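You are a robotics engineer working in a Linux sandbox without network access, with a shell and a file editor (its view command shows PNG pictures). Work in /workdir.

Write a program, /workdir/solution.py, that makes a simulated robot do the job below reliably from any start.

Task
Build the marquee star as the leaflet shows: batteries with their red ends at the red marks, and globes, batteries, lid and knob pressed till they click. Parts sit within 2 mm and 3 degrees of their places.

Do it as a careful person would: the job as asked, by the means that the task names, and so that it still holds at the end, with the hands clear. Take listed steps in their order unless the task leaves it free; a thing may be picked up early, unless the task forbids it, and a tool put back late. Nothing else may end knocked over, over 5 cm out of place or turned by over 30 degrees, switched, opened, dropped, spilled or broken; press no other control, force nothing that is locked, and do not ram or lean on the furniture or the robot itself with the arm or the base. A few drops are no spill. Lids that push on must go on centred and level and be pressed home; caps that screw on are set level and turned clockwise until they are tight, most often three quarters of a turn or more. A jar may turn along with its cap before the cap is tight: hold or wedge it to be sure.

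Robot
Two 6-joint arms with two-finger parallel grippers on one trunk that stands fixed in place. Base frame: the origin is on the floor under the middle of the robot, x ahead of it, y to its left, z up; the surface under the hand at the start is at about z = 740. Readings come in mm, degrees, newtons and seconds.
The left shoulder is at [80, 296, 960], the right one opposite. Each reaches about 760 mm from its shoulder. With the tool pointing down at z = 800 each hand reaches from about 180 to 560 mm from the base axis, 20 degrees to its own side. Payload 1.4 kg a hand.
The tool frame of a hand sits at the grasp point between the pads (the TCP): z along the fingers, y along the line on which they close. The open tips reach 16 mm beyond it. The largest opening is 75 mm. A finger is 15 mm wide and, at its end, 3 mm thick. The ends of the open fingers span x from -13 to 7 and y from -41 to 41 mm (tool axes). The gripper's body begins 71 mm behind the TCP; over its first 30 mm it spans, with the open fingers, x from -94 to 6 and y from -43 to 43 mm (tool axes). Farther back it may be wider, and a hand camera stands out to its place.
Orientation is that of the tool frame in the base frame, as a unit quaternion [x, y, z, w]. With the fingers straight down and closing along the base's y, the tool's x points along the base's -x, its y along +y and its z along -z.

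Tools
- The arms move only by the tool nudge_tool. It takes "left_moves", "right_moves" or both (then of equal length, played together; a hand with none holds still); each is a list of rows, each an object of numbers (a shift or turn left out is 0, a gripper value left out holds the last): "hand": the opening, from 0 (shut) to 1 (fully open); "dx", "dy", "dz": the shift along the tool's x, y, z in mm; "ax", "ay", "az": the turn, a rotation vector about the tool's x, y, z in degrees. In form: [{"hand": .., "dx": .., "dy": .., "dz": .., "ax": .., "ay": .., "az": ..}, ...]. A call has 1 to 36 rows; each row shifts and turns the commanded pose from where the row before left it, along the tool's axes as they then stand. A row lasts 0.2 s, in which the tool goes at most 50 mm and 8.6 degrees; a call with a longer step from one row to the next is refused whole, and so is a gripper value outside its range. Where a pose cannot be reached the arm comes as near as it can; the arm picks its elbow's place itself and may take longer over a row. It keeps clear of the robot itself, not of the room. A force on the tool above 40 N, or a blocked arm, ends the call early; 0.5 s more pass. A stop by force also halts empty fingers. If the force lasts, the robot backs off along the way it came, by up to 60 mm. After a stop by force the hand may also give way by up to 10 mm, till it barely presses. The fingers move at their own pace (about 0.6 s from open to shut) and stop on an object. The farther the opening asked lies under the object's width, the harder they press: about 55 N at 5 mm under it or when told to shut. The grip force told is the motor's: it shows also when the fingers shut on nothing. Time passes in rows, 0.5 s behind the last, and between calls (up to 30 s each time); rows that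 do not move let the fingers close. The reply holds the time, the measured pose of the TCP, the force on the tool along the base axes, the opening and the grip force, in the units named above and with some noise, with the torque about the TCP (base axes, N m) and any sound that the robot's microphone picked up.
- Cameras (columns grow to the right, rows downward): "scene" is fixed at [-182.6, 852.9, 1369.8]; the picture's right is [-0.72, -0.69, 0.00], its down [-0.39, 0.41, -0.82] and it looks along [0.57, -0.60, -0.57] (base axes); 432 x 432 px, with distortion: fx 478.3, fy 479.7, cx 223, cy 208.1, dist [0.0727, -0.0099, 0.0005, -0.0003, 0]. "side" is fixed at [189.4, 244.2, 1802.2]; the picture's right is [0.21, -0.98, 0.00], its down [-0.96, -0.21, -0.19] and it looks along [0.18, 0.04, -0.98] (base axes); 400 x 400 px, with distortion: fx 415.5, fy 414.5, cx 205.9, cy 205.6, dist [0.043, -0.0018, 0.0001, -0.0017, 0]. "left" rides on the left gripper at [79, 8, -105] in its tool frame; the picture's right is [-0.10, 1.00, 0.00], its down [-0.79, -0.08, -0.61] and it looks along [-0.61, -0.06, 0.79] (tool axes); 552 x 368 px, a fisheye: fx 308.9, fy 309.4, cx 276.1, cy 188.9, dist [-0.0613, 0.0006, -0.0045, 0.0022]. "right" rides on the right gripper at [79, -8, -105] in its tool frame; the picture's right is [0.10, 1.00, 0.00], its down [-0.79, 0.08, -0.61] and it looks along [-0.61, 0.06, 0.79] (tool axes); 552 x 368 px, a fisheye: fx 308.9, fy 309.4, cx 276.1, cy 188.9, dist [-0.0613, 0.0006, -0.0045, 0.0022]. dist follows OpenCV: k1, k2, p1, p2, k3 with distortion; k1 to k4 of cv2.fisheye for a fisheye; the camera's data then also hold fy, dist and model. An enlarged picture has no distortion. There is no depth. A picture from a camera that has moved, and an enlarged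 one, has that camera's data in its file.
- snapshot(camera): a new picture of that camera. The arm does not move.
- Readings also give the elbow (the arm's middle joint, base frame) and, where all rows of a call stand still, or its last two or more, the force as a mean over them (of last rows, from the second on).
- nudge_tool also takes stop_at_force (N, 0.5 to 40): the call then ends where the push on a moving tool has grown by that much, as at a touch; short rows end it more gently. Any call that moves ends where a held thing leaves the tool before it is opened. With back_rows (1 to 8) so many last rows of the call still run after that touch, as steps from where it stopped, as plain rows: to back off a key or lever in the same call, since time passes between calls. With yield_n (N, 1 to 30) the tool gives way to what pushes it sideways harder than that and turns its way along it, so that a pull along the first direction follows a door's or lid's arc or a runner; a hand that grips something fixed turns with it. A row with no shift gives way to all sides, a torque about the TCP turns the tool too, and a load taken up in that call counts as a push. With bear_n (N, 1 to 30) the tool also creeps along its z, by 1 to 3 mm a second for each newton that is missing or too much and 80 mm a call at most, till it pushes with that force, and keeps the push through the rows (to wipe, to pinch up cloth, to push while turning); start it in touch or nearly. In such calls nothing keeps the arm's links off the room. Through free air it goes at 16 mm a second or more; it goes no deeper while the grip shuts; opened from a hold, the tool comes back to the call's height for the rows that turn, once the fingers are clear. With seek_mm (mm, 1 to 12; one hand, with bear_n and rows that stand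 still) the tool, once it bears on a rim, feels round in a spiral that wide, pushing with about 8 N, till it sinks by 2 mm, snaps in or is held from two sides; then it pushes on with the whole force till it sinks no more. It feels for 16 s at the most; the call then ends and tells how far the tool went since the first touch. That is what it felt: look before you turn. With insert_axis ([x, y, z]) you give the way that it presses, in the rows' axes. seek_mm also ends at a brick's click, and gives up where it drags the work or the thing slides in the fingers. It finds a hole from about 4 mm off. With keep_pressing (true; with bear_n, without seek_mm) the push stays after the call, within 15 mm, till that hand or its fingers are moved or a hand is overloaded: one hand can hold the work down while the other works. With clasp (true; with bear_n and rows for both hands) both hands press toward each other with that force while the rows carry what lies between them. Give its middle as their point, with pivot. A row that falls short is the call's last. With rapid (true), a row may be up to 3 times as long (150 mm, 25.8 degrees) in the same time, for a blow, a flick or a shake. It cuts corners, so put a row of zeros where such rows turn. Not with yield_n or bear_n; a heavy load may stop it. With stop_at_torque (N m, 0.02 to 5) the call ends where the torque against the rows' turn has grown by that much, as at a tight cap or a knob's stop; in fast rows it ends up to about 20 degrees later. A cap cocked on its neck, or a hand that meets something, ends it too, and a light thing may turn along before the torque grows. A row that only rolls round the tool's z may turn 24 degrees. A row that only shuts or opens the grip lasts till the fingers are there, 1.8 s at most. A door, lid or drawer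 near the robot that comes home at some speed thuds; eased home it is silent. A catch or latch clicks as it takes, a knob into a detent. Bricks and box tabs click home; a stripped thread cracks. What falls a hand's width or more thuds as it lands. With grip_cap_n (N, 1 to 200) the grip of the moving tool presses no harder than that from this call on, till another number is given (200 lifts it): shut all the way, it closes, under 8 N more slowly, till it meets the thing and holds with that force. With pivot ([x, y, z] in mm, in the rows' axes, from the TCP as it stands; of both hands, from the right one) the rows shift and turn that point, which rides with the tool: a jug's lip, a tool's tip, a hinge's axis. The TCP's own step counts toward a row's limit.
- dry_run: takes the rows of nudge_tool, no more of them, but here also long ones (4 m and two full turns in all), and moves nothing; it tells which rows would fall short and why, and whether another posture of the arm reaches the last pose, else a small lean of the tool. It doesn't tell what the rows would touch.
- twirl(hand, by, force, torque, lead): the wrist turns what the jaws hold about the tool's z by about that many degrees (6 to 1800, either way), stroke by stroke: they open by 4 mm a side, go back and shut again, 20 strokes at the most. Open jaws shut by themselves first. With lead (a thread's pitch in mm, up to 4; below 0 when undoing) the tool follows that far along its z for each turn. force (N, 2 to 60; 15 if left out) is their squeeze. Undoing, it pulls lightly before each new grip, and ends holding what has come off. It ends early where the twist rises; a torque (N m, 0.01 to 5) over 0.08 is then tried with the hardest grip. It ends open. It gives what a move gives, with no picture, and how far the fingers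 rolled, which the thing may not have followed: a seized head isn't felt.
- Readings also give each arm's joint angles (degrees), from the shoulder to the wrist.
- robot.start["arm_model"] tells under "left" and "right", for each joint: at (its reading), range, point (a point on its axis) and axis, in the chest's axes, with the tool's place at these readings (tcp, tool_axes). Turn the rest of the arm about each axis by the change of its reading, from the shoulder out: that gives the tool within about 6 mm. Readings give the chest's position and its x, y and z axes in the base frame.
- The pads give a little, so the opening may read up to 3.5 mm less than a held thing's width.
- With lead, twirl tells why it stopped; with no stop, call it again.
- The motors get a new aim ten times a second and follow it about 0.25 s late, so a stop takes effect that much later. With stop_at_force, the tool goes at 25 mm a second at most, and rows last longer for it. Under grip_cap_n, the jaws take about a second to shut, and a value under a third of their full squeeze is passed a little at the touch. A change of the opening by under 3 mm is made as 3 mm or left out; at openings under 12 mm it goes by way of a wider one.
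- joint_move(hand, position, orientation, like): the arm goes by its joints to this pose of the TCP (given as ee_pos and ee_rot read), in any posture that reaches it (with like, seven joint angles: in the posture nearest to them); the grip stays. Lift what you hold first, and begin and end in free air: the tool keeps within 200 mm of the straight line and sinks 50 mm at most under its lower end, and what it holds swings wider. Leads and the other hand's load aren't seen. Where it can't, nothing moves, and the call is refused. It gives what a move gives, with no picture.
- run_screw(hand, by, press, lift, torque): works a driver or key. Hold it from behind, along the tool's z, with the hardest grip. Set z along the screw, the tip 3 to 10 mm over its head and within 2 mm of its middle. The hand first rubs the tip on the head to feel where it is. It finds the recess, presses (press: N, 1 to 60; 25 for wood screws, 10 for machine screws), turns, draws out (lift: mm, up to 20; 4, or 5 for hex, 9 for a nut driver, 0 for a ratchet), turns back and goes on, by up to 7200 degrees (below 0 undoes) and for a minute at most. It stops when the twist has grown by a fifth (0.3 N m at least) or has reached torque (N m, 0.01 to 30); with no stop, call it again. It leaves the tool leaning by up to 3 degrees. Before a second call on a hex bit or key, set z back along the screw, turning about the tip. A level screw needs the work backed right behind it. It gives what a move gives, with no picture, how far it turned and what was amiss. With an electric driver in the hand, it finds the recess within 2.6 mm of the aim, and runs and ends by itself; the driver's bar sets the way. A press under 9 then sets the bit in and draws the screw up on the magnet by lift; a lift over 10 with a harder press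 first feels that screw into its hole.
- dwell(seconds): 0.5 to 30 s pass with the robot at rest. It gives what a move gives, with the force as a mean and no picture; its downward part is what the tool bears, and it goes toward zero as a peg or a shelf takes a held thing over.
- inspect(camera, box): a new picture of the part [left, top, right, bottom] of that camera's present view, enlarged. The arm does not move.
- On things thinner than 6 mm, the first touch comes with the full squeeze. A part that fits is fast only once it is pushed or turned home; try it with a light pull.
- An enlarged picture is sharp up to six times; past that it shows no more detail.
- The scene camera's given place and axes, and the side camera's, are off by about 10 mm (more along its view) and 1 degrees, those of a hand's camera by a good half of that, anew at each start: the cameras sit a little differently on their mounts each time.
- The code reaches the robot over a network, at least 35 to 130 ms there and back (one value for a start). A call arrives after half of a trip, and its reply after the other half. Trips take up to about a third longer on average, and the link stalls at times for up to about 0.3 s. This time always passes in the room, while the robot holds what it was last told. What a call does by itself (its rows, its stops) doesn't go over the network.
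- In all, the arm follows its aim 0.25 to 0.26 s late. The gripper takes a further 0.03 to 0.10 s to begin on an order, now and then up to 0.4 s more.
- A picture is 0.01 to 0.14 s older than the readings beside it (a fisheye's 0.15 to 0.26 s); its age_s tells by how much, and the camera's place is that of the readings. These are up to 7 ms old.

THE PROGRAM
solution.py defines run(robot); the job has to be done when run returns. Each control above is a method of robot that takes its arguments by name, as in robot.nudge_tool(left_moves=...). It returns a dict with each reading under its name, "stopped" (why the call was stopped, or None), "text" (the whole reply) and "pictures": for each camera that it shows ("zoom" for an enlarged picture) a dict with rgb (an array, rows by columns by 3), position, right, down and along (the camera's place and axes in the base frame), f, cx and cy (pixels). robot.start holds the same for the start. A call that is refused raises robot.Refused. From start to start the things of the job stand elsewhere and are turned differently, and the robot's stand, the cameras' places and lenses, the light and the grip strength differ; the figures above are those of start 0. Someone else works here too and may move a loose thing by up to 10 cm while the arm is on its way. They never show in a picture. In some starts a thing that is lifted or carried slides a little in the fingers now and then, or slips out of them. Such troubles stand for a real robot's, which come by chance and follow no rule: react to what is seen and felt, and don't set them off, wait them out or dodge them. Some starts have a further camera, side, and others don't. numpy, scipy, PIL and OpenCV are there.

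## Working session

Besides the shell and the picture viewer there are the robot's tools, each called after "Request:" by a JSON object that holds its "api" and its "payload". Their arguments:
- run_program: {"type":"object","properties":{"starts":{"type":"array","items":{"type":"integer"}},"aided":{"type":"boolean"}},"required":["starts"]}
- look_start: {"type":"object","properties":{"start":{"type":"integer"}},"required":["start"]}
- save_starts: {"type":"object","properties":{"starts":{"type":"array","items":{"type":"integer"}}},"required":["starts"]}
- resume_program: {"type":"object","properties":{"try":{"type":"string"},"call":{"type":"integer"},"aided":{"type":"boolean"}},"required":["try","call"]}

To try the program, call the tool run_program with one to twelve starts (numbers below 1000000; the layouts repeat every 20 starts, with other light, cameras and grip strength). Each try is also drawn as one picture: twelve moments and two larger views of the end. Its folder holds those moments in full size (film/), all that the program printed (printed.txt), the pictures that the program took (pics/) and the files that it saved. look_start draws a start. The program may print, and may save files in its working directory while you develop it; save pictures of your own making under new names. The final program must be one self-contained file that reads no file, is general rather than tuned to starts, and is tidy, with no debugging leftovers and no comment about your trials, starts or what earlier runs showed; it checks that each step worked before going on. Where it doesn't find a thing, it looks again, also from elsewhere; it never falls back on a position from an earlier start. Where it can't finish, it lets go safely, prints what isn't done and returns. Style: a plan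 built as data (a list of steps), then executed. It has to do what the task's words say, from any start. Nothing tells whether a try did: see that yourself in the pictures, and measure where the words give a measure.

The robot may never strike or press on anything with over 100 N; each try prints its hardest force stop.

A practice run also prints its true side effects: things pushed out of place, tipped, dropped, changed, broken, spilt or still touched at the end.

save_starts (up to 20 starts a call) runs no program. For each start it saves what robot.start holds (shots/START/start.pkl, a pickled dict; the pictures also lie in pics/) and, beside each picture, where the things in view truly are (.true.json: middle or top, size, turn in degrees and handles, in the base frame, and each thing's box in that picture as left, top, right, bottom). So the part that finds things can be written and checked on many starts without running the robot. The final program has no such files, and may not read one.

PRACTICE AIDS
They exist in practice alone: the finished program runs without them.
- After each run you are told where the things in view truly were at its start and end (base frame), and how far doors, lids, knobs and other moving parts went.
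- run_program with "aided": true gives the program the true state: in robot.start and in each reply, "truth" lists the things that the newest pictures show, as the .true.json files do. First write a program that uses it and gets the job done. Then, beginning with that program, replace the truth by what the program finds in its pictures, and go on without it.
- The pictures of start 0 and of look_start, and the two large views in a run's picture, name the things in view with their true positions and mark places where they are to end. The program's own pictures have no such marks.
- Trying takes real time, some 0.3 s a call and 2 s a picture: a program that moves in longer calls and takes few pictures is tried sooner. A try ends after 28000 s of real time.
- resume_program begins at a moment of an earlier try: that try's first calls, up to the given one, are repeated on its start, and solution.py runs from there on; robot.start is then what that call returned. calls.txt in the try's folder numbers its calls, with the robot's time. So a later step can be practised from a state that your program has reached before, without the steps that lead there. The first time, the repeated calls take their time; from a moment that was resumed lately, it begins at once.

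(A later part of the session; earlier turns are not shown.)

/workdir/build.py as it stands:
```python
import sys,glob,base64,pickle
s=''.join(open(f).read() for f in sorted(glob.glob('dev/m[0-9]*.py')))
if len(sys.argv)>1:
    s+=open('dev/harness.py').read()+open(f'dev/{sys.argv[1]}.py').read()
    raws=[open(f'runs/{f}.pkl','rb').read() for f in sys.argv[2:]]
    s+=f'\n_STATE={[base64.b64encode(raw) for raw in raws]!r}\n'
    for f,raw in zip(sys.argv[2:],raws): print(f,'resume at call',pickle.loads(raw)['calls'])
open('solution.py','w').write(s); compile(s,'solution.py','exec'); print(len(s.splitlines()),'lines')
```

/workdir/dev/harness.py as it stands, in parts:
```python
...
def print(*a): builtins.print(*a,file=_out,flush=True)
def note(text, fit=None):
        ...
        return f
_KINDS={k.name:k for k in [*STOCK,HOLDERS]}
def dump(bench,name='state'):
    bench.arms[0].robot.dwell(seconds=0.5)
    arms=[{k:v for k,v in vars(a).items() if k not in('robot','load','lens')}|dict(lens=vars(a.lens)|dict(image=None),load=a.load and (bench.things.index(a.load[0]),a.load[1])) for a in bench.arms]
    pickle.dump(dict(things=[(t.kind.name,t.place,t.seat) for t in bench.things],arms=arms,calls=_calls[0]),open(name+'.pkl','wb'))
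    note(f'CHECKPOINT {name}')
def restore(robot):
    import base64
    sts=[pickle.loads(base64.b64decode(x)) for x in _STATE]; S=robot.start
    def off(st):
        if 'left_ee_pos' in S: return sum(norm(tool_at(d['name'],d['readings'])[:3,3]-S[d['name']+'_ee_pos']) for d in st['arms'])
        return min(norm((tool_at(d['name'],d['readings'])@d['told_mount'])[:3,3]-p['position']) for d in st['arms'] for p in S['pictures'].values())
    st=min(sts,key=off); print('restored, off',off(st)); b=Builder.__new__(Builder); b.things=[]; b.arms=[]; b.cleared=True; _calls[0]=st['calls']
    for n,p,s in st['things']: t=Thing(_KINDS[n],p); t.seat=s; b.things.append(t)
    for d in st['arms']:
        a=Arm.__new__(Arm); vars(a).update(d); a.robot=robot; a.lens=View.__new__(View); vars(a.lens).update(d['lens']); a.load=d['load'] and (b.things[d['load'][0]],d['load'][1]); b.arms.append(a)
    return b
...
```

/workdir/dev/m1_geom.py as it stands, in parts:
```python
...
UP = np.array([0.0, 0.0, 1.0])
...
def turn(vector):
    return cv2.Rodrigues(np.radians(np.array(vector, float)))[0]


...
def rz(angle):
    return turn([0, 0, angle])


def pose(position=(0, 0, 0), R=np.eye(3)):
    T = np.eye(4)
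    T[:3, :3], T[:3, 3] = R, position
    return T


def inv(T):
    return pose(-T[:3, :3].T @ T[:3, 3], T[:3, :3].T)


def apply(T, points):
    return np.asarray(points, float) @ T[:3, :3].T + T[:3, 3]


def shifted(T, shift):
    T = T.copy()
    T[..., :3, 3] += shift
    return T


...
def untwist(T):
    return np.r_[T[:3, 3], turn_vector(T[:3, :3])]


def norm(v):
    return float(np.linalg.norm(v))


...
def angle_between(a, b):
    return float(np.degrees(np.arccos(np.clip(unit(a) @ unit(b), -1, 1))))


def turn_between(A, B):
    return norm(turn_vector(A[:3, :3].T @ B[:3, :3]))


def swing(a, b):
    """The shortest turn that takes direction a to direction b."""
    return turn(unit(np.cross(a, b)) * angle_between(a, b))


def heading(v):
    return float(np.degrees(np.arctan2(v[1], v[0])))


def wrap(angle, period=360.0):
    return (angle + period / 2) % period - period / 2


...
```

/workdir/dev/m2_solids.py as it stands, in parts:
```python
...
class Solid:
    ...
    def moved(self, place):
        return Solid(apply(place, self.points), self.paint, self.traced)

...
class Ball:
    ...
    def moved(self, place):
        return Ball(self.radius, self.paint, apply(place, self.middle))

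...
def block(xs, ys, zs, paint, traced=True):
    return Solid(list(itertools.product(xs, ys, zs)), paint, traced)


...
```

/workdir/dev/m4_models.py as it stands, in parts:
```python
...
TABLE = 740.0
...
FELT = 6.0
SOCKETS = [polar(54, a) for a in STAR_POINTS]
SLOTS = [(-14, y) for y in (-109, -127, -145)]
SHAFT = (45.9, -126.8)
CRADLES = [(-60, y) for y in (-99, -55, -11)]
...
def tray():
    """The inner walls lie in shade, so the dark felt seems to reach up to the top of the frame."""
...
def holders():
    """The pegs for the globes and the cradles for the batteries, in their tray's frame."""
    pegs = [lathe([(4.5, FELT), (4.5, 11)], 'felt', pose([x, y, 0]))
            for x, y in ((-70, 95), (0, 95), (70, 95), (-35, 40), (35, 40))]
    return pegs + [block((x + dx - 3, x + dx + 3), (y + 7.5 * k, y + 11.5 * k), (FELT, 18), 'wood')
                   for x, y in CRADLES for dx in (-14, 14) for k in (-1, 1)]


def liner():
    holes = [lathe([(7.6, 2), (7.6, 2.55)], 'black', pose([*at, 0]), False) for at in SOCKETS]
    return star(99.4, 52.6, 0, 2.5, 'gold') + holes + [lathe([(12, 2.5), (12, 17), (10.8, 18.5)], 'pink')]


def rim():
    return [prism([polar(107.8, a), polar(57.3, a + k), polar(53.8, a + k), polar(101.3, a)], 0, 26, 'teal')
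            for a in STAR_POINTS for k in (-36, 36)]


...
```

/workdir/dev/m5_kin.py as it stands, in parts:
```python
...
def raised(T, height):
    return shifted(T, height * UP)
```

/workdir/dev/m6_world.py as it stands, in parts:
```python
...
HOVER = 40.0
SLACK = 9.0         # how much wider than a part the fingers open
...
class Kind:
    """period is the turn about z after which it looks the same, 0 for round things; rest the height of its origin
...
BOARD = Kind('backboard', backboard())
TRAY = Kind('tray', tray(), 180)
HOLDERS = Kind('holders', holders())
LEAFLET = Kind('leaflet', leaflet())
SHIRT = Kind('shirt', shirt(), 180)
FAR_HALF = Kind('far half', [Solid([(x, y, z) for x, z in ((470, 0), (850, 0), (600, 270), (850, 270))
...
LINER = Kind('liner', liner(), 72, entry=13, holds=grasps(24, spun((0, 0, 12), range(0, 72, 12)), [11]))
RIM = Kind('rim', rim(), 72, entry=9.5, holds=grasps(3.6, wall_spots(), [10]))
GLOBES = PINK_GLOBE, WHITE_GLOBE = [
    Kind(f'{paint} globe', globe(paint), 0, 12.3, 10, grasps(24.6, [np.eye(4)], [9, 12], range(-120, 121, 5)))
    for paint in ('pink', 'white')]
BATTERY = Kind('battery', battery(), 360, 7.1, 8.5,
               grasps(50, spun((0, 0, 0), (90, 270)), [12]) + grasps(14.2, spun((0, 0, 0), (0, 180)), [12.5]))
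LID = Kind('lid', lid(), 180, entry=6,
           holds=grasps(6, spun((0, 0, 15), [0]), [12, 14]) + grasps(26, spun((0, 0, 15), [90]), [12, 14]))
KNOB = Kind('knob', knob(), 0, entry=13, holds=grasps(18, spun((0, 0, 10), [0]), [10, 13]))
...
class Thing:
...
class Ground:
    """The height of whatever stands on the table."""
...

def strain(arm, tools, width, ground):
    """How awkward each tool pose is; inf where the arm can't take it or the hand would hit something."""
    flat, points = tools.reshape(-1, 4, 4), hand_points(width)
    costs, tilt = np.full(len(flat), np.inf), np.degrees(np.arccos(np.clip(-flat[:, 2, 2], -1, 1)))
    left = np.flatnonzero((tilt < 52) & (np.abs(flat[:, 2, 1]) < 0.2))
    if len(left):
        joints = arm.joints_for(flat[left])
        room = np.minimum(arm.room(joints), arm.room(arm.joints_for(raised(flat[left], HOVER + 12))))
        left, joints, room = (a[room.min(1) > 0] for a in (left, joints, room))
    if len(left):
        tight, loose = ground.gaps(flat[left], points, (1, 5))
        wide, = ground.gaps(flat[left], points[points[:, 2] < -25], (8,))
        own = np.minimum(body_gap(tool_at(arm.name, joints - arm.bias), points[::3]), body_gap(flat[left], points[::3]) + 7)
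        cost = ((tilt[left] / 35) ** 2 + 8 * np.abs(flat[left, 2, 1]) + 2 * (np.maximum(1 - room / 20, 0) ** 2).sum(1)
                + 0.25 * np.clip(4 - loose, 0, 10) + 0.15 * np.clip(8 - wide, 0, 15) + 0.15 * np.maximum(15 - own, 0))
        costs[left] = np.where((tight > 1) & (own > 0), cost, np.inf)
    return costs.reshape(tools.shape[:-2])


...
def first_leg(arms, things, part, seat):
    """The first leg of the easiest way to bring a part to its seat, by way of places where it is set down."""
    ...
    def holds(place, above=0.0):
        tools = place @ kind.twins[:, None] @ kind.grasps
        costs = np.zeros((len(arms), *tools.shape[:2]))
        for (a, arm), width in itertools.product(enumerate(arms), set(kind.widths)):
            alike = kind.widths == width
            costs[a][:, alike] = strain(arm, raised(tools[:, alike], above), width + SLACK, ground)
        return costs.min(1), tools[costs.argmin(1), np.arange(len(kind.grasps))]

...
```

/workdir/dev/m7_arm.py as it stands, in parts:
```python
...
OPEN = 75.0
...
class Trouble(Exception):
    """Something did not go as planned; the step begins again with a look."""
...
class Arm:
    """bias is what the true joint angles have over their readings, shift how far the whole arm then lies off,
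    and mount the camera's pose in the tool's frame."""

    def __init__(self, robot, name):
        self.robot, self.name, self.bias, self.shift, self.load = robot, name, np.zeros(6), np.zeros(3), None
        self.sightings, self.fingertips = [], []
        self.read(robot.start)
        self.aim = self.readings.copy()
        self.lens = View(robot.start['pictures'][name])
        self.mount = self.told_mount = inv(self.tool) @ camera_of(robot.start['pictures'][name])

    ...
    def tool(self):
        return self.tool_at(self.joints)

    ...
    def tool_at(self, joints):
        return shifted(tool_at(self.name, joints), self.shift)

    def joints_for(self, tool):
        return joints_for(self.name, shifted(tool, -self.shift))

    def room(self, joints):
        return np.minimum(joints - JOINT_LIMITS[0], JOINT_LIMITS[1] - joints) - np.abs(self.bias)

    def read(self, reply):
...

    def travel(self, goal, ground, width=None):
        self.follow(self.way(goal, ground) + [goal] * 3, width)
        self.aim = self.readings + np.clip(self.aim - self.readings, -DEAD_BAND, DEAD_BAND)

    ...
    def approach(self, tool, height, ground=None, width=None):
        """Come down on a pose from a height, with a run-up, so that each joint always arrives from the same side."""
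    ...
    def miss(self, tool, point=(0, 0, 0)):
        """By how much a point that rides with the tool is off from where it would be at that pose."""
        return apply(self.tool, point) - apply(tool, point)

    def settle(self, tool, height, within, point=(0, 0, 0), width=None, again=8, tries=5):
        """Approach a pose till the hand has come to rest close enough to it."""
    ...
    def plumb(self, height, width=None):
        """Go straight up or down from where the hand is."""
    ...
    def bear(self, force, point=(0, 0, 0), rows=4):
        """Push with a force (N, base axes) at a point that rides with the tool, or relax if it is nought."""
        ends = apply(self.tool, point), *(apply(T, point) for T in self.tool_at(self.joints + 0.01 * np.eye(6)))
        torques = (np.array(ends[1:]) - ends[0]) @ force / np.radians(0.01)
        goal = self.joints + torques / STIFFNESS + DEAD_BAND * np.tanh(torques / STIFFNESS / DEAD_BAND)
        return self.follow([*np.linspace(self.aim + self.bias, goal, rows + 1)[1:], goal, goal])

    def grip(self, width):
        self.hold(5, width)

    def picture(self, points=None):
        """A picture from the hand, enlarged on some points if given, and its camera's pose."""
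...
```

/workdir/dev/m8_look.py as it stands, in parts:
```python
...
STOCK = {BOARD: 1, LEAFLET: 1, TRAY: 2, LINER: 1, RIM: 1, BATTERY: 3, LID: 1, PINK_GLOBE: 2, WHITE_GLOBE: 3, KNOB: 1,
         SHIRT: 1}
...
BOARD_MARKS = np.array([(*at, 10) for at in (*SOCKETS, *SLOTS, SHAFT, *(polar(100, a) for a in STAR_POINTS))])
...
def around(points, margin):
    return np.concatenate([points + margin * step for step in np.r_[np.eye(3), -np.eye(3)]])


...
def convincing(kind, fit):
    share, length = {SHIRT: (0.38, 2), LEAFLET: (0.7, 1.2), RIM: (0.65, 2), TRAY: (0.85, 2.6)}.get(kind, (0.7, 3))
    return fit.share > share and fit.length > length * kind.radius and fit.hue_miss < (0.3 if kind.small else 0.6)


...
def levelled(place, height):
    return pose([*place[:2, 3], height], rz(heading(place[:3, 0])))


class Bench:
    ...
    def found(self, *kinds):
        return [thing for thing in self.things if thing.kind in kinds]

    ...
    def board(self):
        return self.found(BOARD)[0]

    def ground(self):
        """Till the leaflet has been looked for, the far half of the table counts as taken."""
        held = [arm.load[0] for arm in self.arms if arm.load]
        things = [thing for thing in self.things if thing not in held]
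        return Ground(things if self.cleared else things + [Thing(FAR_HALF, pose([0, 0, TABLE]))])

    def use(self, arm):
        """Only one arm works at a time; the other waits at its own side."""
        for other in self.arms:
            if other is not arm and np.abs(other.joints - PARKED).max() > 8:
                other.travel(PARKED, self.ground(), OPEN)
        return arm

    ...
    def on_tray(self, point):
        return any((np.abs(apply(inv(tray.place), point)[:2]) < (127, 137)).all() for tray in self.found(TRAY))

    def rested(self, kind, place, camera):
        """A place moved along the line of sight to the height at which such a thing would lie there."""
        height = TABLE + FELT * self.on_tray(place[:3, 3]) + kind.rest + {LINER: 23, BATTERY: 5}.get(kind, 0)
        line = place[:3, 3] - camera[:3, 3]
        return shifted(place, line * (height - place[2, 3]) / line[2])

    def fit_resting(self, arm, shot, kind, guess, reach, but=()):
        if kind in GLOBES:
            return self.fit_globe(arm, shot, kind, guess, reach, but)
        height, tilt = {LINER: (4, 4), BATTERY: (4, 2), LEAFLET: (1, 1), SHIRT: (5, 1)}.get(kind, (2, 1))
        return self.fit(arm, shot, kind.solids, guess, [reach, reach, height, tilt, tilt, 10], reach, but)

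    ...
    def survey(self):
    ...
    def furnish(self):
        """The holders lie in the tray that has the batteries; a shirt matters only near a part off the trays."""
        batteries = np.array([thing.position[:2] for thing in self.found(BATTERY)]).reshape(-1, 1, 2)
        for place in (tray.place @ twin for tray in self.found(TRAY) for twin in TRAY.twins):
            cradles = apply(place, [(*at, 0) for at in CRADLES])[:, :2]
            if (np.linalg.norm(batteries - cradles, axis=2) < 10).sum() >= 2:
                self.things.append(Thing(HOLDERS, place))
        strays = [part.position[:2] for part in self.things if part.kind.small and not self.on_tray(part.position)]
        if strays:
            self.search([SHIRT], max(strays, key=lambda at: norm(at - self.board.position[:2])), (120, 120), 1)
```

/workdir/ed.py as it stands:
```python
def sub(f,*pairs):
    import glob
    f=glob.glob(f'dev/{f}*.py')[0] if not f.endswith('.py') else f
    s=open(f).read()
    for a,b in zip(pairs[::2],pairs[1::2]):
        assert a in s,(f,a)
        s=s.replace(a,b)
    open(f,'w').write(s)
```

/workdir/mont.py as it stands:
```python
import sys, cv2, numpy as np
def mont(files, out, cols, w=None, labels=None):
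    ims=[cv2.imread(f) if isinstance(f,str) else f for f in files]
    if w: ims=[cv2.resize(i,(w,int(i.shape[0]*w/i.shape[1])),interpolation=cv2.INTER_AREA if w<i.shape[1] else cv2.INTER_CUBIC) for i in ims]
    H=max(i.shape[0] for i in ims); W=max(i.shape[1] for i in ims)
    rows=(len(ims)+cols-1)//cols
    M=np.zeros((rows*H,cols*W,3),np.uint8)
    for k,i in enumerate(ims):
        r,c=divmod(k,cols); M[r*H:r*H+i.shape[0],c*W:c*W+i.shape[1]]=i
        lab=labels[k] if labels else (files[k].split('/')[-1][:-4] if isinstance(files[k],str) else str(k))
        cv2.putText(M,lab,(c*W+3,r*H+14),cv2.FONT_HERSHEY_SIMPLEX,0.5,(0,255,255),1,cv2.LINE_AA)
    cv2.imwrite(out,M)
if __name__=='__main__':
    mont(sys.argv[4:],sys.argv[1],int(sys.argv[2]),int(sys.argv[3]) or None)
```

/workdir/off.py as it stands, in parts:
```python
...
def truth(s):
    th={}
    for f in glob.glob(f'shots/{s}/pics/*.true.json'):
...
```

View /workdir/v/a.png

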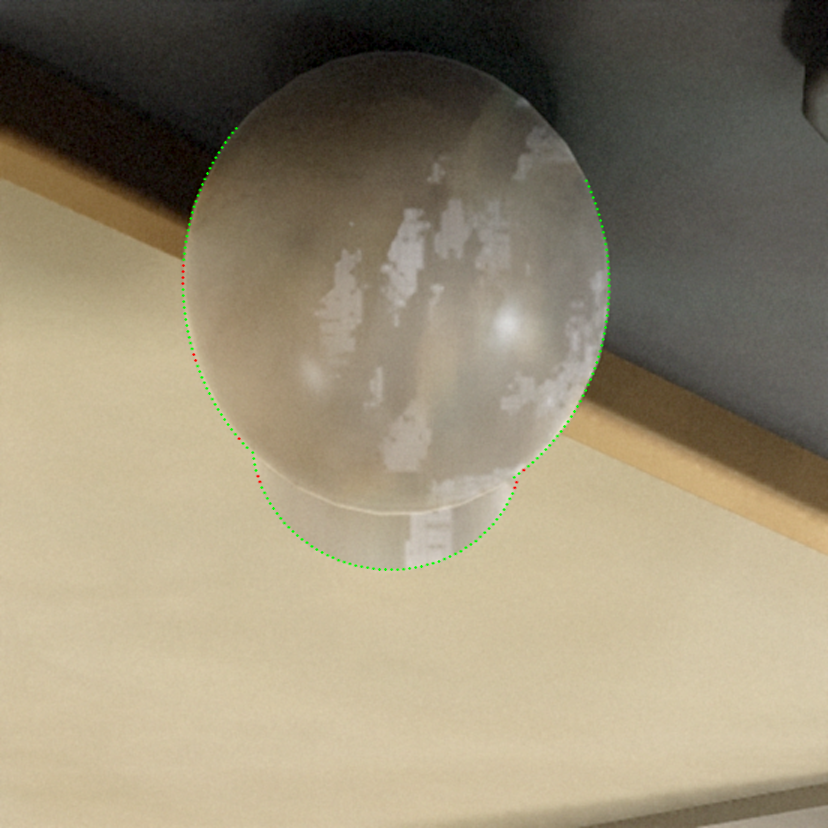

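```bash
cd /workdir && cat > t.py <<'EOF'
exec(open('off.py').read())
for s in range(20):
    T=truth(s); tray=[t for t in T if t['name']=='globe tray'][0]; st=[t for t in T if t['name']=='star tray'][0]
    P=pose(tray['centre'],rz(tray['yaw'])); S=pose(st['centre'],rz(st['yaw']))
    f=lambda t,P=P:'(%d,%d,z%d t%d)'%(*apply(inv(P),t['centre'])[:2],t['centre'][2],t['tilt'])
    print(s,tray['centre'][:2],st['centre'][:2],' '.join(t['name'][0]+t['name'][-1]+f(t) for t in T if t['name'] in('battery','battery lid','dimmer knob') or t['name'].endswith('globe')), 'L',[f(t,S) for t in T if 'liner' in t['name']])
EOF
python3 t.py
```

```text
0 [433.0, 14.0] [439.0, 577.0] we(-105,70,z758 t90) pe(-25,81,z758 t90) we(81,122,z758 t95) we(-35,39,z761 t0) pe(16,20,z758 t90) by(-59,-98,z760 t9) by(-59,-54,z760 t9) by(-60,-10,z760 t9) bd(54,-77,z755 t0) db(47,-25,z754 t0) L ['(0,4,z775 t0)']
1 [328.0, -179.0] [334.0, 451.0] we(-192,115,z752 t90) pe(0,95,z761 t0) we(61,107,z758 t93) we(-55,76,z758 t90) pe(34,40,z761 t0) by(-59,-98,z760 t9) by(-59,-54,z760 t9) by(-60,-10,z760 t9) bd(20,-81,z755 t0) db(90,-54,z754 t0) L ['(-4,-7,z778 t6)']
2 [447.0, -183.0] [426.0, 366.0] we(-81,60,z758 t90) pe(-55,66,z758 t90) we(159,108,z752 t90) we(-35,40,z761 t0) pe(34,39,z761 t0) by(-60,-97,z760 t9) by(-60,-53,z760 t9) by(-60,-9,z760 t9) bd(31,-90,z755 t0) db(31,-22,z754 t0) L ['(0,3,z775 t0)']
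3 [495.0, -195.0] [474.0, 374.0] we(-86,113,z758 t90) pe(-32,94,z758 t90) we(163,70,z753 t130) we(-90,58,z758 t90) pe(10,33,z758 t90) by(-60,-99,z760 t9) by(-60,-55,z760 t9) by(-60,-11,z760 t9) bd(38,-91,z755 t0) db(27,-23,z754 t0) L ['(0,2,z781 t0)']
4 [432.0, -74.0] [431.0, 533.0] we(-71,62,z758 t90) pe(-60,117,z758 t90) we(92,99,z758 t90) we(-34,40,z761 t0) pe(35,39,z761 t0) by(-60,-98,z760 t9) by(-60,-54,z760 t9) by(-60,-10,z760 t9) bd(54,-78,z755 t0) db(77,15,z754 t0) L ['(0,5,z775 t0)']
5 [395.0, -145.0] [376.0, 447.0] we(-84,87,z759 t97) pe(29,166,z752 t90) we(248,117,z752 t90) we(-8,9,z758 t90) pe(58,51,z758 t90) by(-60,-99,z760 t9) by(-60,-55,z760 t9) by(-60,-11,z760 t9) bd(55,-78,z755 t0) db(98,-14,z754 t0) L ['(0,4,z775 t0)']
6 [481.0, -200.0] [461.0, 377.0] we(-69,94,z761 t0) pe(1,64,z758 t90) we(58,126,z759 t96) we(-57,44,z758 t90) pe(91,-3,z758 t90) by(-59,-98,z760 t9) by(-59,-54,z760 t9) by(-60,-10,z760 t9) bd(47,-85,z755 t0) db(35,-23,z754 t0) L ['(-9,-11,z781 t0)']
7 [458.0, 13.0] [416.0, 596.0] we(-57,70,z758 t90) pe(-15,117,z758 t90) we(86,115,z758 t90) we(-111,28,z758 t95) pe(28,11,z758 t90) by(-60,-99,z760 t9) by(-61,-55,z760 t9) by(-60,-11,z760 t9) bd(54,-78,z755 t0) db(91,-23,z754 t0) L ['(1,22,z781 t0)']
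8 [484.0, 6.0] [457.0, 555.0] we(-40,119,z758 t90) pe(0,95,z761 t0) we(76,65,z758 t90) we(-19,45,z758 t90) pe(29,6,z758 t90) by(-60,-98,z760 t9) by(-60,-54,z760 t9) by(-60,-10,z760 t9) bd(54,-77,z755 t0) db(74,-7,z754 t0) L ['(0,4,z775 t0)']Traceback (most recent call last):
  File "/workdir/t.py", line 3, in <module>
    T=truth(s); tray=[t for t in T if t['name']=='globe tray'][0]; st=[t for t in T if t['name']=='star tray'][0]
                                                                      ~~~~~~~~~~~~~~~~~~~~~~~~~~~~~~~~~~~~~~~~^^^
IndexError: list index out of range
```

```bash
cd /workdir && cat > t.py <<'EOF'
exec(open('off.py').read())
for s in range(9,20):
    T=truth(s); g=lambda n:([t for t in T if t['name']==n]+[dict(centre=[0,0,0],yaw=0)])[0]; tray=g('globe tray'); st=g('star tray')
    P=pose(tray['centre'],rz(tray['yaw'])); S=pose(st['centre'],rz(st['yaw']))
    f=lambda t,P=P:'(%d,%d,z%d t%d)'%(*apply(inv(P),t['centre'])[:2],t['centre'][2],t['tilt'])
    print(s,tray['centre'][:2],st['centre'][:2],' '.join(t['name'][0]+t['name'][-1]+f(t) for t in T if t['name'] in('battery lid','dimmer knob') or t['name'].endswith('globe')), {t['centre'][2] for t in T if t['name']=='battery'},'L',[f(t,S) for t in T if 'liner' in t['name']])
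EOF
python3 t.py; python3 - <<'EOF'
import pickle
L=pickle.load(open('/workdir/runs/015_start0/log.pkl','rb'))
for n,k,r in L:
    if n=='nudge_tool': last=r
print(last['text']); print(last.keys())
EOF
```

```text
9 [398.0, -134.0] [0, 0] we(-106,66,z758 t90) pe(-34,84,z758 t90) we(49,65,z758 t90) we(-34,40,z761 t0) pe(91,34,z758 t90) bd(30,-85,z755 t0) db(-3,-3,z754 t0) {760.0} L ['(388,444,z775 t0)']
10 [391.0, -102.0] [385.0, 447.0] we(-101,100,z758 t90) pe(0,95,z761 t0) we(80,73,z758 t90) we(-69,50,z758 t90) pe(4,54,z758 t90) bd(55,-77,z755 t0) db(24,0,z754 t0) {760.0} L ['(-1,5,z781 t0)']
11 [435.0, -225.0] [435.0, 372.0] we(-89,107,z758 t90) pe(1,95,z761 t0) we(84,160,z752 t90) we(-65,46,z758 t90) pe(61,59,z758 t90) bd(68,-76,z755 t0) db(96,-3,z754 t0) {760.0} L ['(2,4,z781 t0)']
12 [486.0, -44.0] [462.0, 545.0] we(-116,71,z759 t96) pe(-23,120,z758 t90) we(23,82,z758 t90) we(-73,38,z758 t90) pe(-21,28,z758 t90) bd(54,-77,z755 t0) db(77,10,z754 t0) {760.0} L ['(-52,-17,z781 t0)']
13 [393.0, -132.0] [361.0, 481.0] we(-73,114,z758 t90) pe(-28,96,z758 t90) we(27,154,z752 t90) we(-91,43,z758 t90) pe(94,41,z758 t90) bd(55,-78,z755 t0) db(64,-10,z754 t0) {760.0} L ['(29,3,z781 t0)']
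14 [445.0, -33.0] [442.0, 524.0] we(-51,120,z758 t90) pe(0,95,z761 t0) we(166,157,z752 t90) we(-8,46,z758 t90) pe(66,31,z758 t90) bd(54,-78,z755 t0) db(18,3,z754 t0) {760.0} L ['(3,10,z781 t0)']
15 [437.0, -125.0] [437.0, 382.0] we(-109,92,z758 t90) pe(-36,96,z758 t90) we(41,192,z752 t90) we(-72,14,z758 t90) pe(103,38,z758 t90) bd(54,-77,z755 t0) db(18,-14,z754 t0) {760.0} L ['(0,4,z775 t0)']
16 [329.0, -102.0] [328.0, 465.0] we(-92,61,z758 t90) pe(6,124,z759 t97) we(114,91,z758 t90) we(-34,40,z761 t0) pe(5,46,z758 t90) bd(49,-51,z755 t0) db(114,2,z754 t0) {760.0} L ['(0,5,z775 t0)']
17 [0, 0] [311.0, 501.0] we(462,69,z758 t90) pe(513,-46,z752 t90) we(533,-120,z752 t78) we(397,16,z758 t90) pe(392,-37,z758 t90) bd(257,-94,z755 t0) db(323,-104,z754 t0) {760.0} L ['(0,4,z775 t0)']
18 [386.0, -97.0] [372.0, 494.0] we(-102,96,z758 t90) pe(34,189,z752 t78) we(102,119,z758 t90) we(-78,36,z758 t90) pe(10,44,z758 t90) bd(54,-78,z755 t0) db(75,-8,z754 t0) {760.0} L ['(6,4,z781 t0)']
19 [433.0, -209.0] [436.0, 349.0] we(-94,114,z758 t90) pe(0,95,z761 t0) we(50,85,z758 t90) we(-73,28,z758 t90) pe(21,-6,z758 t90) bd(26,-101,z755 t0) db(89,-39,z754 t0) {760.0} L ['(0,5,z775 t0)']
time_s: 242.9
left_ee_pos: [201.9, 510.0, 950.7]
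left_ee_rot: [-0.441, 0.897, 0.008, -0.017]
left_wrist_force: [1.8, 0.8, -0.9]
left_mean force: [1.27, 1.09, 0.14]
left_wrist_torque: [0.02, 0.02, 0.0]
left_width: 74.5
left_grip_force: 0.0
left_joint angles: [-54.5, 7.0, 0.0, 104.1, 70.2, 91.7, -2.1]
left_elbow: [90.2, 342.2, 1222.0]
right_ee_pos: [424.5, -128.7, 767.7]
right_ee_rot: [-0.283, 0.944, -0.016, -0.171]
right_wrist_force: [3.2, 3.1, 1.2]
right_mean force: [3.56, 3.12, 1.61]
right_wrist_torque: [0.02, -0.08, 0.02]
right_width: 39.9
right_grip_force: 0.1
right_joint angles: [25.6, 76.3, 0.0, 37.3, 86.1, 88.9, -8.0]
right_elbow: [309.1, -181.1, 1022.2]
right joints allow a turn about the tool's z of: [130.0, -110.0]
chest position: [-0.0, 0.0, 960.0]
chest axes: [[1.0, 0.0, 0.0], [0.0, 1.0, 0.0], [0.0, 0.0, 1.0]]
dict_keys(['stopped', 'text', 'time_s', 'left_ee_pos', 'left_ee_rot', 'left_wrist_force', 'left_mean force', 'left_wrist_torque', 'left_width', 'left_grip_force', 'left_joint angles', 'left_elbow', 'right_ee_pos', 'right_ee_rot', 'right_wrist_force', 'right_mean force', 'right_wrist_torque', 'right_width', 'right_grip_force', 'right_joint angles', 'right_elbow', "right joints allow a turn about the tool's z of", 'chest position', 'chest axes', 'pictures'])
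```

```bash
cd /workdir && cp -r dev dev_bak1 && python3 - <<'EOF'
exec(open('ed.py').read())
sub('m4','''def liner():''','''def stand():
    """The block on which the liner lies, in the middle of its tray."""
    return [block((-18, 18), (-18, 18), (FELT, 26), 'wood')]


def liner():''')
sub('m6',"""HOLDERS = Kind('holders', holders())
""","""HOLDERS = Kind('holders', holders())
STAND = Kind('stand', stand())
""",
'''def strain(arm, tools, width, ground):
    """How awkward each tool pose is; inf where the arm can't take it or the hand would hit something."""
''','''def strain(arm, tools, width, ground, spare=0.0):
    """How awkward each tool pose is; inf where the arm can't take it or the hand would hit something.

    A plan keeps something to spare for the corrections that come with a closer look.
    """
''',
"left = np.flatnonzero((tilt < 52) & (np.abs(flat[:, 2, 1]) < 0.2))","left = np.flatnonzero((tilt < 56 - 5 * spare) & (np.abs(flat[:, 2, 1]) < 0.3 - 0.1 * spare))",
"a[room.min(1) > 0] for","a[room.min(1) > 5 * spare - 2] for",
"np.where((tight > 1) & (own > 0), cost, np.inf)","np.where((tight > 2 * spare - 0.5) & (own > 3 * spare - 3), cost, np.inf)\n        for tool in arm.failures:\n            costs[left] += 3 * (np.abs((flat[left] - tool)[:, :3] / [0.2, 0.2, 0.2, 15]).max((1, 2)) < 1)",
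"width + SLACK, ground)\n        return","width + SLACK, ground, 1)\n        return",
)
sub('m7',"self.sightings, self.fingertips = [], []","self.sightings, self.fingertips, self.failures, self.trim = [], [], [], 0.0",
"return shifted(tool_at(self.name, joints), self.shift)","return shifted(tool_at(self.name, joints), self.shift + self.trim * UP)",
"shifted(tool, -self.shift))","shifted(tool, -self.shift - self.trim * UP))",
'''    and mount the camera's pose in the tool's frame."""''','''    trim what its height errs beyond that where it is now, and mount the camera's pose in the tool's frame."""''',
'''    def travel(self, goal, ground, width=None):
''','''    def travel(self, goal, ground, width=None):
        self.trim = 0.0
''')
sub('m8',"{LINER: 23, BATTERY: 5}","{LINER: 23, BATTERY: 7}",
'''        strays = [''','''        for tray in self.found(TRAY):
            if any(norm(tray.position - rim.position) < 60 for rim in self.found(RIM)):
                self.things.append(Thing(STAND, tray.place))
        strays = [''')
sub('dev/harness.py',"[*STOCK,HOLDERS]","[*STOCK,HOLDERS,STAND]","vars(a).update(d);","a.trim=0.0; a.failures=[]; vars(a).update(d);")
EOF
cat > dev/m9_build.py <<'EOF'


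# ----------------------------------------------------------------------------
# Handling the parts
# ----------------------------------------------------------------------------

PRESSES = (4, 9, 14, 19, 24, 29)


def aligned(kind, tool, held, goal):
    """The tool pose nearest to a given one at which a part, so held, lies at its goal."""
    R = (tool @ held)[:3, :3]
    R = swing(R[:, 2], goal[:3, 2]) @ R
    if kind.period:
        spin = heading(goal[:3, :3].T @ R[:, 0])
        R = goal[:3, :3] @ rz(spin - wrap(spin, kind.period))
    return pose(goal[:3, 3], R) @ inv(held)


def close(A, B, within):
    return max(norm(A[:3, 3] - B[:3, 3]), turn_between(A, B)) < within


def describe(fit, guess):
    return f'share {fit.share:.2f} length {fit.length:.0f} off {untwist(inv(guess) @ fit.place)}'


class Builder(Bench):
    def seated(self):
        return [thing for thing in self.things if thing.seat is not None]

    def loose(self, kind):
        return [thing for thing in self.found(kind) if thing.seat is None]

    def move_board(self, place):
        self.board.place = place
        for thing in self.seated():
            thing.place = place @ thing.seat

    def hover(self, arm, tool, width=None):
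        if not close(raised(tool, HOVER), arm.tool, 60):
            arm.trim = 0.0
        self.use(arm).approach(raised(tool, HOVER), 9, self.ground(), width)

    def sight_board(self, arm, reach=6):
        """Fit the backboard with all that is on it."""
        solids = BOARD.solids + [solid.moved(thing.seat) for thing in self.seated() for solid in thing.kind.solids]
        guess = levelled(self.board.place, TABLE)
        shot = arm.picture(around(apply(guess, BOARD_MARKS), 15))
        fit = self.fit(arm, shot, solids, guess, [reach, reach, 3, 0.7, 0.7, 2], reach, [self.board, *self.seated()])
        note(f'board {describe(fit, guess)}', fit=fit)
        if fit.share > 0.6 and fit.length > 150:
            self.move_board(fit.place)
            return True
        return False

    def level(self, kind, place):
        """The height at which a part's origin rests there."""
        floor = TABLE + FELT * self.on_tray(place[:3, 3])
        if kind is LINER:
            return min((floor, TABLE + 26, floor + 26), key=lambda height: abs(height - place[2, 3]))
        if kind is BATTERY:
            cradles = [at for holder in self.found(HOLDERS) for at in apply(holder.place, np.c_[CRADLES, [20] * 3])]
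            return floor + kind.rest + 7 * any(norm(at - place[:3, 3]) < 15 for at in cradles)
        return floor + (17.6 if kind in GLOBES and place[2, 2] > 0.9 else kind.rest)

    def sight_part(self, arm, part, reach):
        """A part can only lie at certain heights; what it seems to lie off from them is the arm's error."""
        view, _ = arm.picture(around(apply(part.place, part.kind.points), reach + 6))
        guess = part.place
        for _ in range(2):
            fit = self.fit_resting(arm, (view, arm.camera), part.kind, guess, reach, [part])
            error = self.level(part.kind, fit.place) - fit.place[2, 3]
            note(f'sight {part.kind.name} {describe(fit, part.place)} at {fit.place[:3, 3]} axis {fit.place[:3, 2]} error {error:.1f}', fit=fit)
            if fit.share < 0.5 or abs(arm.trim + error) > 10:
                break
            arm.trim, guess, reach = arm.trim + error, raised(fit.place, error), 3
            fit.place = guess
            if abs(error) < 2.5:
                break
        if not convincing(part.kind, fit):
            raise Trouble(f'the {part.kind.name} is not where it was')
        part.place = fit.place

    def sight_load(self, arm, seat=None):
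        """See how the part sits in the fingers, and in the same picture just where its seat is."""
        part, grasp = arm.load
        guess = part.place
        points = apply(guess, part.kind.points)
        shot = arm.picture(around(points if seat is None else np.r_[points, apply(self.board.place @ seat, part.kind.points)], 6))
        fit = self.fit(arm, shot, part.kind.solids, guess, [3, 1, 3, 3, 8, 3], 5, [part], arm.tool[:3, :3])
        note(f'held {part.kind.name} {describe(fit, guess)} in tool {(inv(arm.tool) @ fit.place)[:3, 3]}', fit=fit)
        if fit.share < 0.6:
            raise Trouble(f'the {part.kind.name} is not in the hand as it should be')
        part.place, arm.load = fit.place, (part, inv(fit.place) @ arm.tool)
        if seat is not None and part.kind.small:
            fit = self.fit(arm, shot, BOARD.solids, self.board.place, [1, 1, 0.3, 0.1, 0.1, 0.3], 2.5, [self.board])
            note(f'seat {describe(fit, self.board.place)}', fit=fit)
            if fit.share > 0.6:
                self.move_board(fit.place)

    def pick(self, part, leg):
        arm, kind, take = leg.arm, part.kind, leg.take
        for reach in (9, 4, 4):
            self.hover(arm, take, leg.width + 25)
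            self.sight_part(arm, part, reach)
            planned, take = take, aligned(kind, take, inv(leg.grasp), part.place)
            cost = strain(arm, take, leg.width + SLACK, Ground([t for t in self.things if t is not part]))
            note(f'take changes by {untwist(inv(planned) @ take)} cost {cost:.1f}')
            if np.isinf(cost):
                raise Trouble(f'the {kind.name} has to be taken another way')
            if close(planned, take, 9):
                break
        arm.settle(take, HOVER, 1.5, (0, 0, 12), leg.width + SLACK, again=12)
        grasp = inv(part.place) @ arm.tool @ pose([0, (inv(arm.tool) @ take)[1, 3], 0])
        arm.grip(0)
        note(f'gripped width {arm.width} for {leg.width} miss {arm.miss(take)} force {arm.force}')
        if abs(arm.width + 1 - leg.width) > 3.5:
            raise Trouble(f'the fingers did not get hold of the {kind.name}')
        arm.load = part, grasp
        arm.plumb(HOVER)
        note(f'lifted width {arm.width} force {arm.force}')

    def let_go(self, arm, width):
        arm.load = None
        arm.grip(width)
        arm.plumb(HOVER)

    def set_down(self, leg):
        arm = leg.arm
        part, _ = arm.load
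        goal = leg.put @ inv(leg.grasp)
        self.hover(arm, leg.put)
        self.sight_load(arm)
        held = inv(arm.load[1])
        put = aligned(part.kind, leg.put, held, goal)
        options = [pose(goal[:3, 3], leg.put[:3, :3] @ turn(share * untwist(inv(leg.put) @ put)[3:])) @ pose(-held[:3, 3])
                   for share in (1, 0.7, 0.35, 0)]
        costs = strain(arm, np.array(options), leg.width + SLACK, self.ground())
        note(f'set-down changes by {untwist(inv(leg.put) @ put)} costs {costs} tilt {angle_between(goal[:3, 2], UP):.0f}')
        put = options[np.argmin(costs + [0, 1, 2, 3])]
        arm.approach(raised(put, 6), HOVER - 6)
        arm.plumb(-arm.miss(put, held[:3, 3])[2] - 7)
        note(f'set down miss {arm.miss(put, held[:3, 3])} force {arm.force}')
        arm.bear(-1 * UP, held[:3, 3], 2)
        note(f'relaxed miss {arm.miss(put, held[:3, 3])} force {arm.force}')
        self.let_go(arm, leg.width + SLACK)
        if part.kind in GLOBES and goal[2, 2] > 0.9:
            part.place = pose(part.position - 17.6 * (part.place[:3, 2] - UP))
        part.place[2, 3] = self.level(part.kind, part.place)

    def press(self, arm, put, point, forces):
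        for force in forces:
            clicked = arm.bear(-force * UP, point)
            note(f'press {force}: click {clicked} miss {arm.miss(put, point)} force {arm.force} width {arm.width}')
            if clicked:
                break
        arm.bear(0 * UP, point)
        note(f'relaxed miss {arm.miss(put, point)} force {arm.force}')
        return clicked

    def insert(self, leg, step):
        arm, put = leg.arm, leg.put
        part, _ = arm.load
        kind, clear = part.kind, part.kind.entry + 3
        self.hover(arm, put)
        self.sight_board(arm)
        height, tries = HOVER, 0
        while tries < 5:
            self.sight_load(arm, step.seat)
            held = inv(arm.load[1])
            planned, put = put, aligned(kind, put, held, self.board.place @ step.seat)
            point = held[:3, 3] + held[:3, 2] * kind.points[:, 2].min()
            cost = strain(arm, raised(put, 7.0 * (kind is BATTERY)), leg.width + SLACK, self.ground())
            note(f'put changes by {untwist(inv(planned) @ put)} cost {cost:.1f} seen miss {untwist(inv(self.board.place @ step.seat) @ part.place)[:3]}')
            if height == HOVER or norm(arm.miss(put, point)[:2]) > 0.9 or turn_between(arm.tool, put) > 1.5:
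                arm.settle(raised(put, clear), max(height - clear, 8), 0.7, point)
                tries += 0.4
                if height == HOVER:
                    height = clear
                    continue
            note(f'above miss {arm.miss(put, point)} force {arm.force}')
            clicked = arm.plumb(-arm.miss(put, point)[2] - 4 + 11 * (kind is BATTERY))
            note(f'down click {clicked} miss {arm.miss(put, point)} force {arm.force}')
            if kind is BATTERY or clicked:
                break
            clicked = arm.bear(-5 * UP, point)
            depth = arm.miss(put, point)[2]
            note(f'bear click {clicked} miss {arm.miss(put, point)} force {arm.force}')
            if clicked or depth < kind.entry / 2 or tries > 2:
                self.press(arm, put, point, PRESSES if step.clicks and not clicked else [6])
                break
            arm.bear(0 * UP, point, 2)
            arm.plumb(clear - depth + 2)
            if not kind.small:
                self.sight_board(arm, 4)
            tries += 1
        self.let_go(arm, leg.width + SLACK)
        self.check(arm, part, step)
        if kind is BATTERY:
            top = pose(apply(part.place, [0, 0, 7.1]), put[:3, :3]) @ pose([0, 0, -16])
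            arm.settle(raised(top, 4), HOVER - 4, 1, (0, 0, 16), 0)
            arm.plumb(-6)
            self.press(arm, top, (0, 0, 16), PRESSES)
            arm.plumb(HOVER, 40)
            self.check(arm, part, step)
        part.seat = inv(self.board.place) @ part.place

    def check(self, arm, part, step):
        arm.approach(arm.tool, 9, width=OPEN)
        self.sight_board(arm)
        guess = aligned(part.kind, part.place, np.eye(4), self.board.place @ step.seat)
        shot = arm.picture(around(apply(guess, part.kind.points), 14))
        fit = self.fit(arm, shot, part.kind.solids, guess, [3, 3, 4, 4, 4, 4], 6, [part])
        note(f'check {part.kind.name} {describe(fit, guess)}', fit=fit)
        part.place = fit.place

    def install(self, step):
        for _ in range(7):
            seat = self.board.place @ step.seat
            part, leg = min(((part, first_leg(self.arms, self.things, part, seat)) for part in self.loose(step.kind)),
                            key=lambda choice: choice[1].cost)
            note(f'LEG {step.title}: {leg.arm.name} cost {leg.cost:.1f} last {leg.last} w {leg.width} take {leg.take[:3, 3]} z {leg.take[:3, 2]} put {leg.put[:3, 3]} z {leg.put[:3, 2]}')
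            if not np.isfinite(leg.cost):
                raise Trouble(f'no hand can get at the {step.kind.name}')
            if leg.last and step.kind is LINER:
                self.hover(leg.arm, leg.put, OPEN)
                self.sight_board(leg.arm)
            try:
                self.pick(part, leg)
            except Trouble as trouble:
                note(f'TROUBLE {trouble}')
                if 'another way' not in str(trouble):
                    raise
                continue
            if leg.last:
                return self.insert(leg, step)
            self.set_down(leg)
        raise Trouble('too many legs')


# ----------------------------------------------------------------------------
# The plan, in the leaflet's order. Seats are given in the backboard's frame
# ----------------------------------------------------------------------------

@dataclass
class Step:
    title: str
    kind: Kind
    seat: np.ndarray
    clicks: bool


PLAN = [
    Step('glitter liner over the sockets', LINER, pose([0, 0, 9.4]), False),
    Step('rim round the liner', RIM, pose([0, 0, 3]), False),
    Step('white globe at the top', WHITE_GLOBE, pose([*SOCKETS[0], 29.5]), True),
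    Step('pink globe on the left', PINK_GLOBE, pose([*SOCKETS[1], 29.5]), True),
    Step('pink globe on the right', PINK_GLOBE, pose([*SOCKETS[2], 29.5]), True),
    Step('white globe at the lower left', WHITE_GLOBE, pose([*SOCKETS[3], 29.5]), True),
    Step('white globe at the lower right', WHITE_GLOBE, pose([*SOCKETS[4], 29.5]), True),
    Step('middle battery', BATTERY, pose([*SLOTS[1], 12.7]), True),
    Step('upper battery', BATTERY, pose([*SLOTS[0], 12.7]), True),
    Step('lower battery', BATTERY, pose([*SLOTS[2], 12.7]), True),
    Step('battery lid', LID, pose([*SLOTS[1], 13]), True),
    Step('dimmer knob', KNOB, pose([*SHAFT, 9.5]), True),
]
EOF
cat > dev/x1.py <<'EOF'
def main(robot):
    if _STATE: b=restore(robot)
    else:
        b=Builder(robot); b.survey(); dump(b,'c0')
        for t in b.things: print(t.kind.name,t.position,'yaw %.0f'%heading(t.place[:3,0]),'axis',t.place[:3,2])
    for i in ORDER:
        step=PLAN[i]
        if any(norm(t.seat[:3,3]-step.seat[:3,3])<6 and t.kind is step.kind for t in b.seated()): continue
        b.install(step); dump(b,f'c{i+1}')
ORDER=[7,8,9,10,11]
EOF
python3 build.py x1 013_start0/c0 013_start3/c0 013_start5/c0 013_start16/c0
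```

```text
013_start0/c0 resume at call 62
013_start3/c0 resume at call 81
013_start5/c0 resume at call 111
013_start16/c0 resume at call 72
1648 lines
```

Request:
{"api": "resume_program", "payload": {"try": "013_start0", "call": 62}}

```text
start 0: the program ran to its end; ended at 418 s after 146 calls; force stops 0; side effects: ms knob is still touched; picture: runs/016_start0/film.png
truly, at the start (base frame, mm): star backboard middle [445.0, 291.0, 751.0], turned -96.0 degrees; glitter liner middle [444.0, 577.0, 775.0], turned -83.0 degrees; star rim middle [445.0, 577.0, 759.0], turned -83.0 degrees; white globe middle [502.0, 121.0, 758.0], turned 145.0 degrees; pink globe middle [514.0, 41.0, 758.0], turned -167.0 degrees; white globe middle [557.0, -65.0, 758.0], turned -52.0 degrees; white globe middle [472.0, 50.0, 761.0], turned -89.0 degrees; pink globe middle [454.0, -2.0, 758.0], turned 62.0 degrees; battery middle [333.0, 72.0, 760.0], turned -89.0 degrees; battery middle [377.0, 73.0, 760.0], turned -89.0 degrees; battery middle [421.0, 74.0, 760.0], turned -89.0 degrees; battery lid middle [356.0, -42.0, 755.0], turned -89.0 degrees; dimmer knob middle [408.0, -34.0, 754.0], turned -69.0 degrees; globe tray middle [433.0, 14.0, 749.0], turned -89.0 degrees; star tray middle [439.0, 577.0, 753.0], turned -83.0 degrees; marquee leaflet middle [713.0, 282.0, 873.0], turned -92.0 degrees
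truly, at the end (base frame, mm): star backboard middle [443.0, 289.0, 751.0], turned -97.0 degrees; glitter liner middle [444.0, 577.0, 775.0], turned -83.0 degrees; star rim middle [445.0, 577.0, 759.0], turned -83.0 degrees; white globe middle [502.0, 121.0, 758.0], turned 145.0 degrees; pink globe middle [514.0, 41.0, 758.0], turned -167.0 degrees; white globe middle [557.0, -66.0, 758.0], turned -51.0 degrees; white globe middle [472.0, 50.0, 761.0], turned -89.0 degrees; pink globe middle [404.0, 24.0, 758.0], turned 62.0 degrees; battery middle [326.0, 317.0, 754.0], turned -96.0 degrees; battery middle [362.0, 313.0, 754.0], turned -96.0 degrees; battery middle [344.0, 315.0, 754.0], turned -97.0 degrees; battery lid middle [344.0, 315.0, 765.0], turned 83.0 degrees; dimmer knob middle [337.0, 256.0, 776.0], turned 38.0 degrees; globe tray middle [433.0, 14.0, 749.0], turned -89.0 degrees; star tray middle [439.0, 577.0, 753.0], turned -83.0 degrees; marquee leaflet middle [713.0, 282.0, 873.0], turned -92.0 degrees
<run_path>.Trouble: the knob is not in the hand as it should be
```

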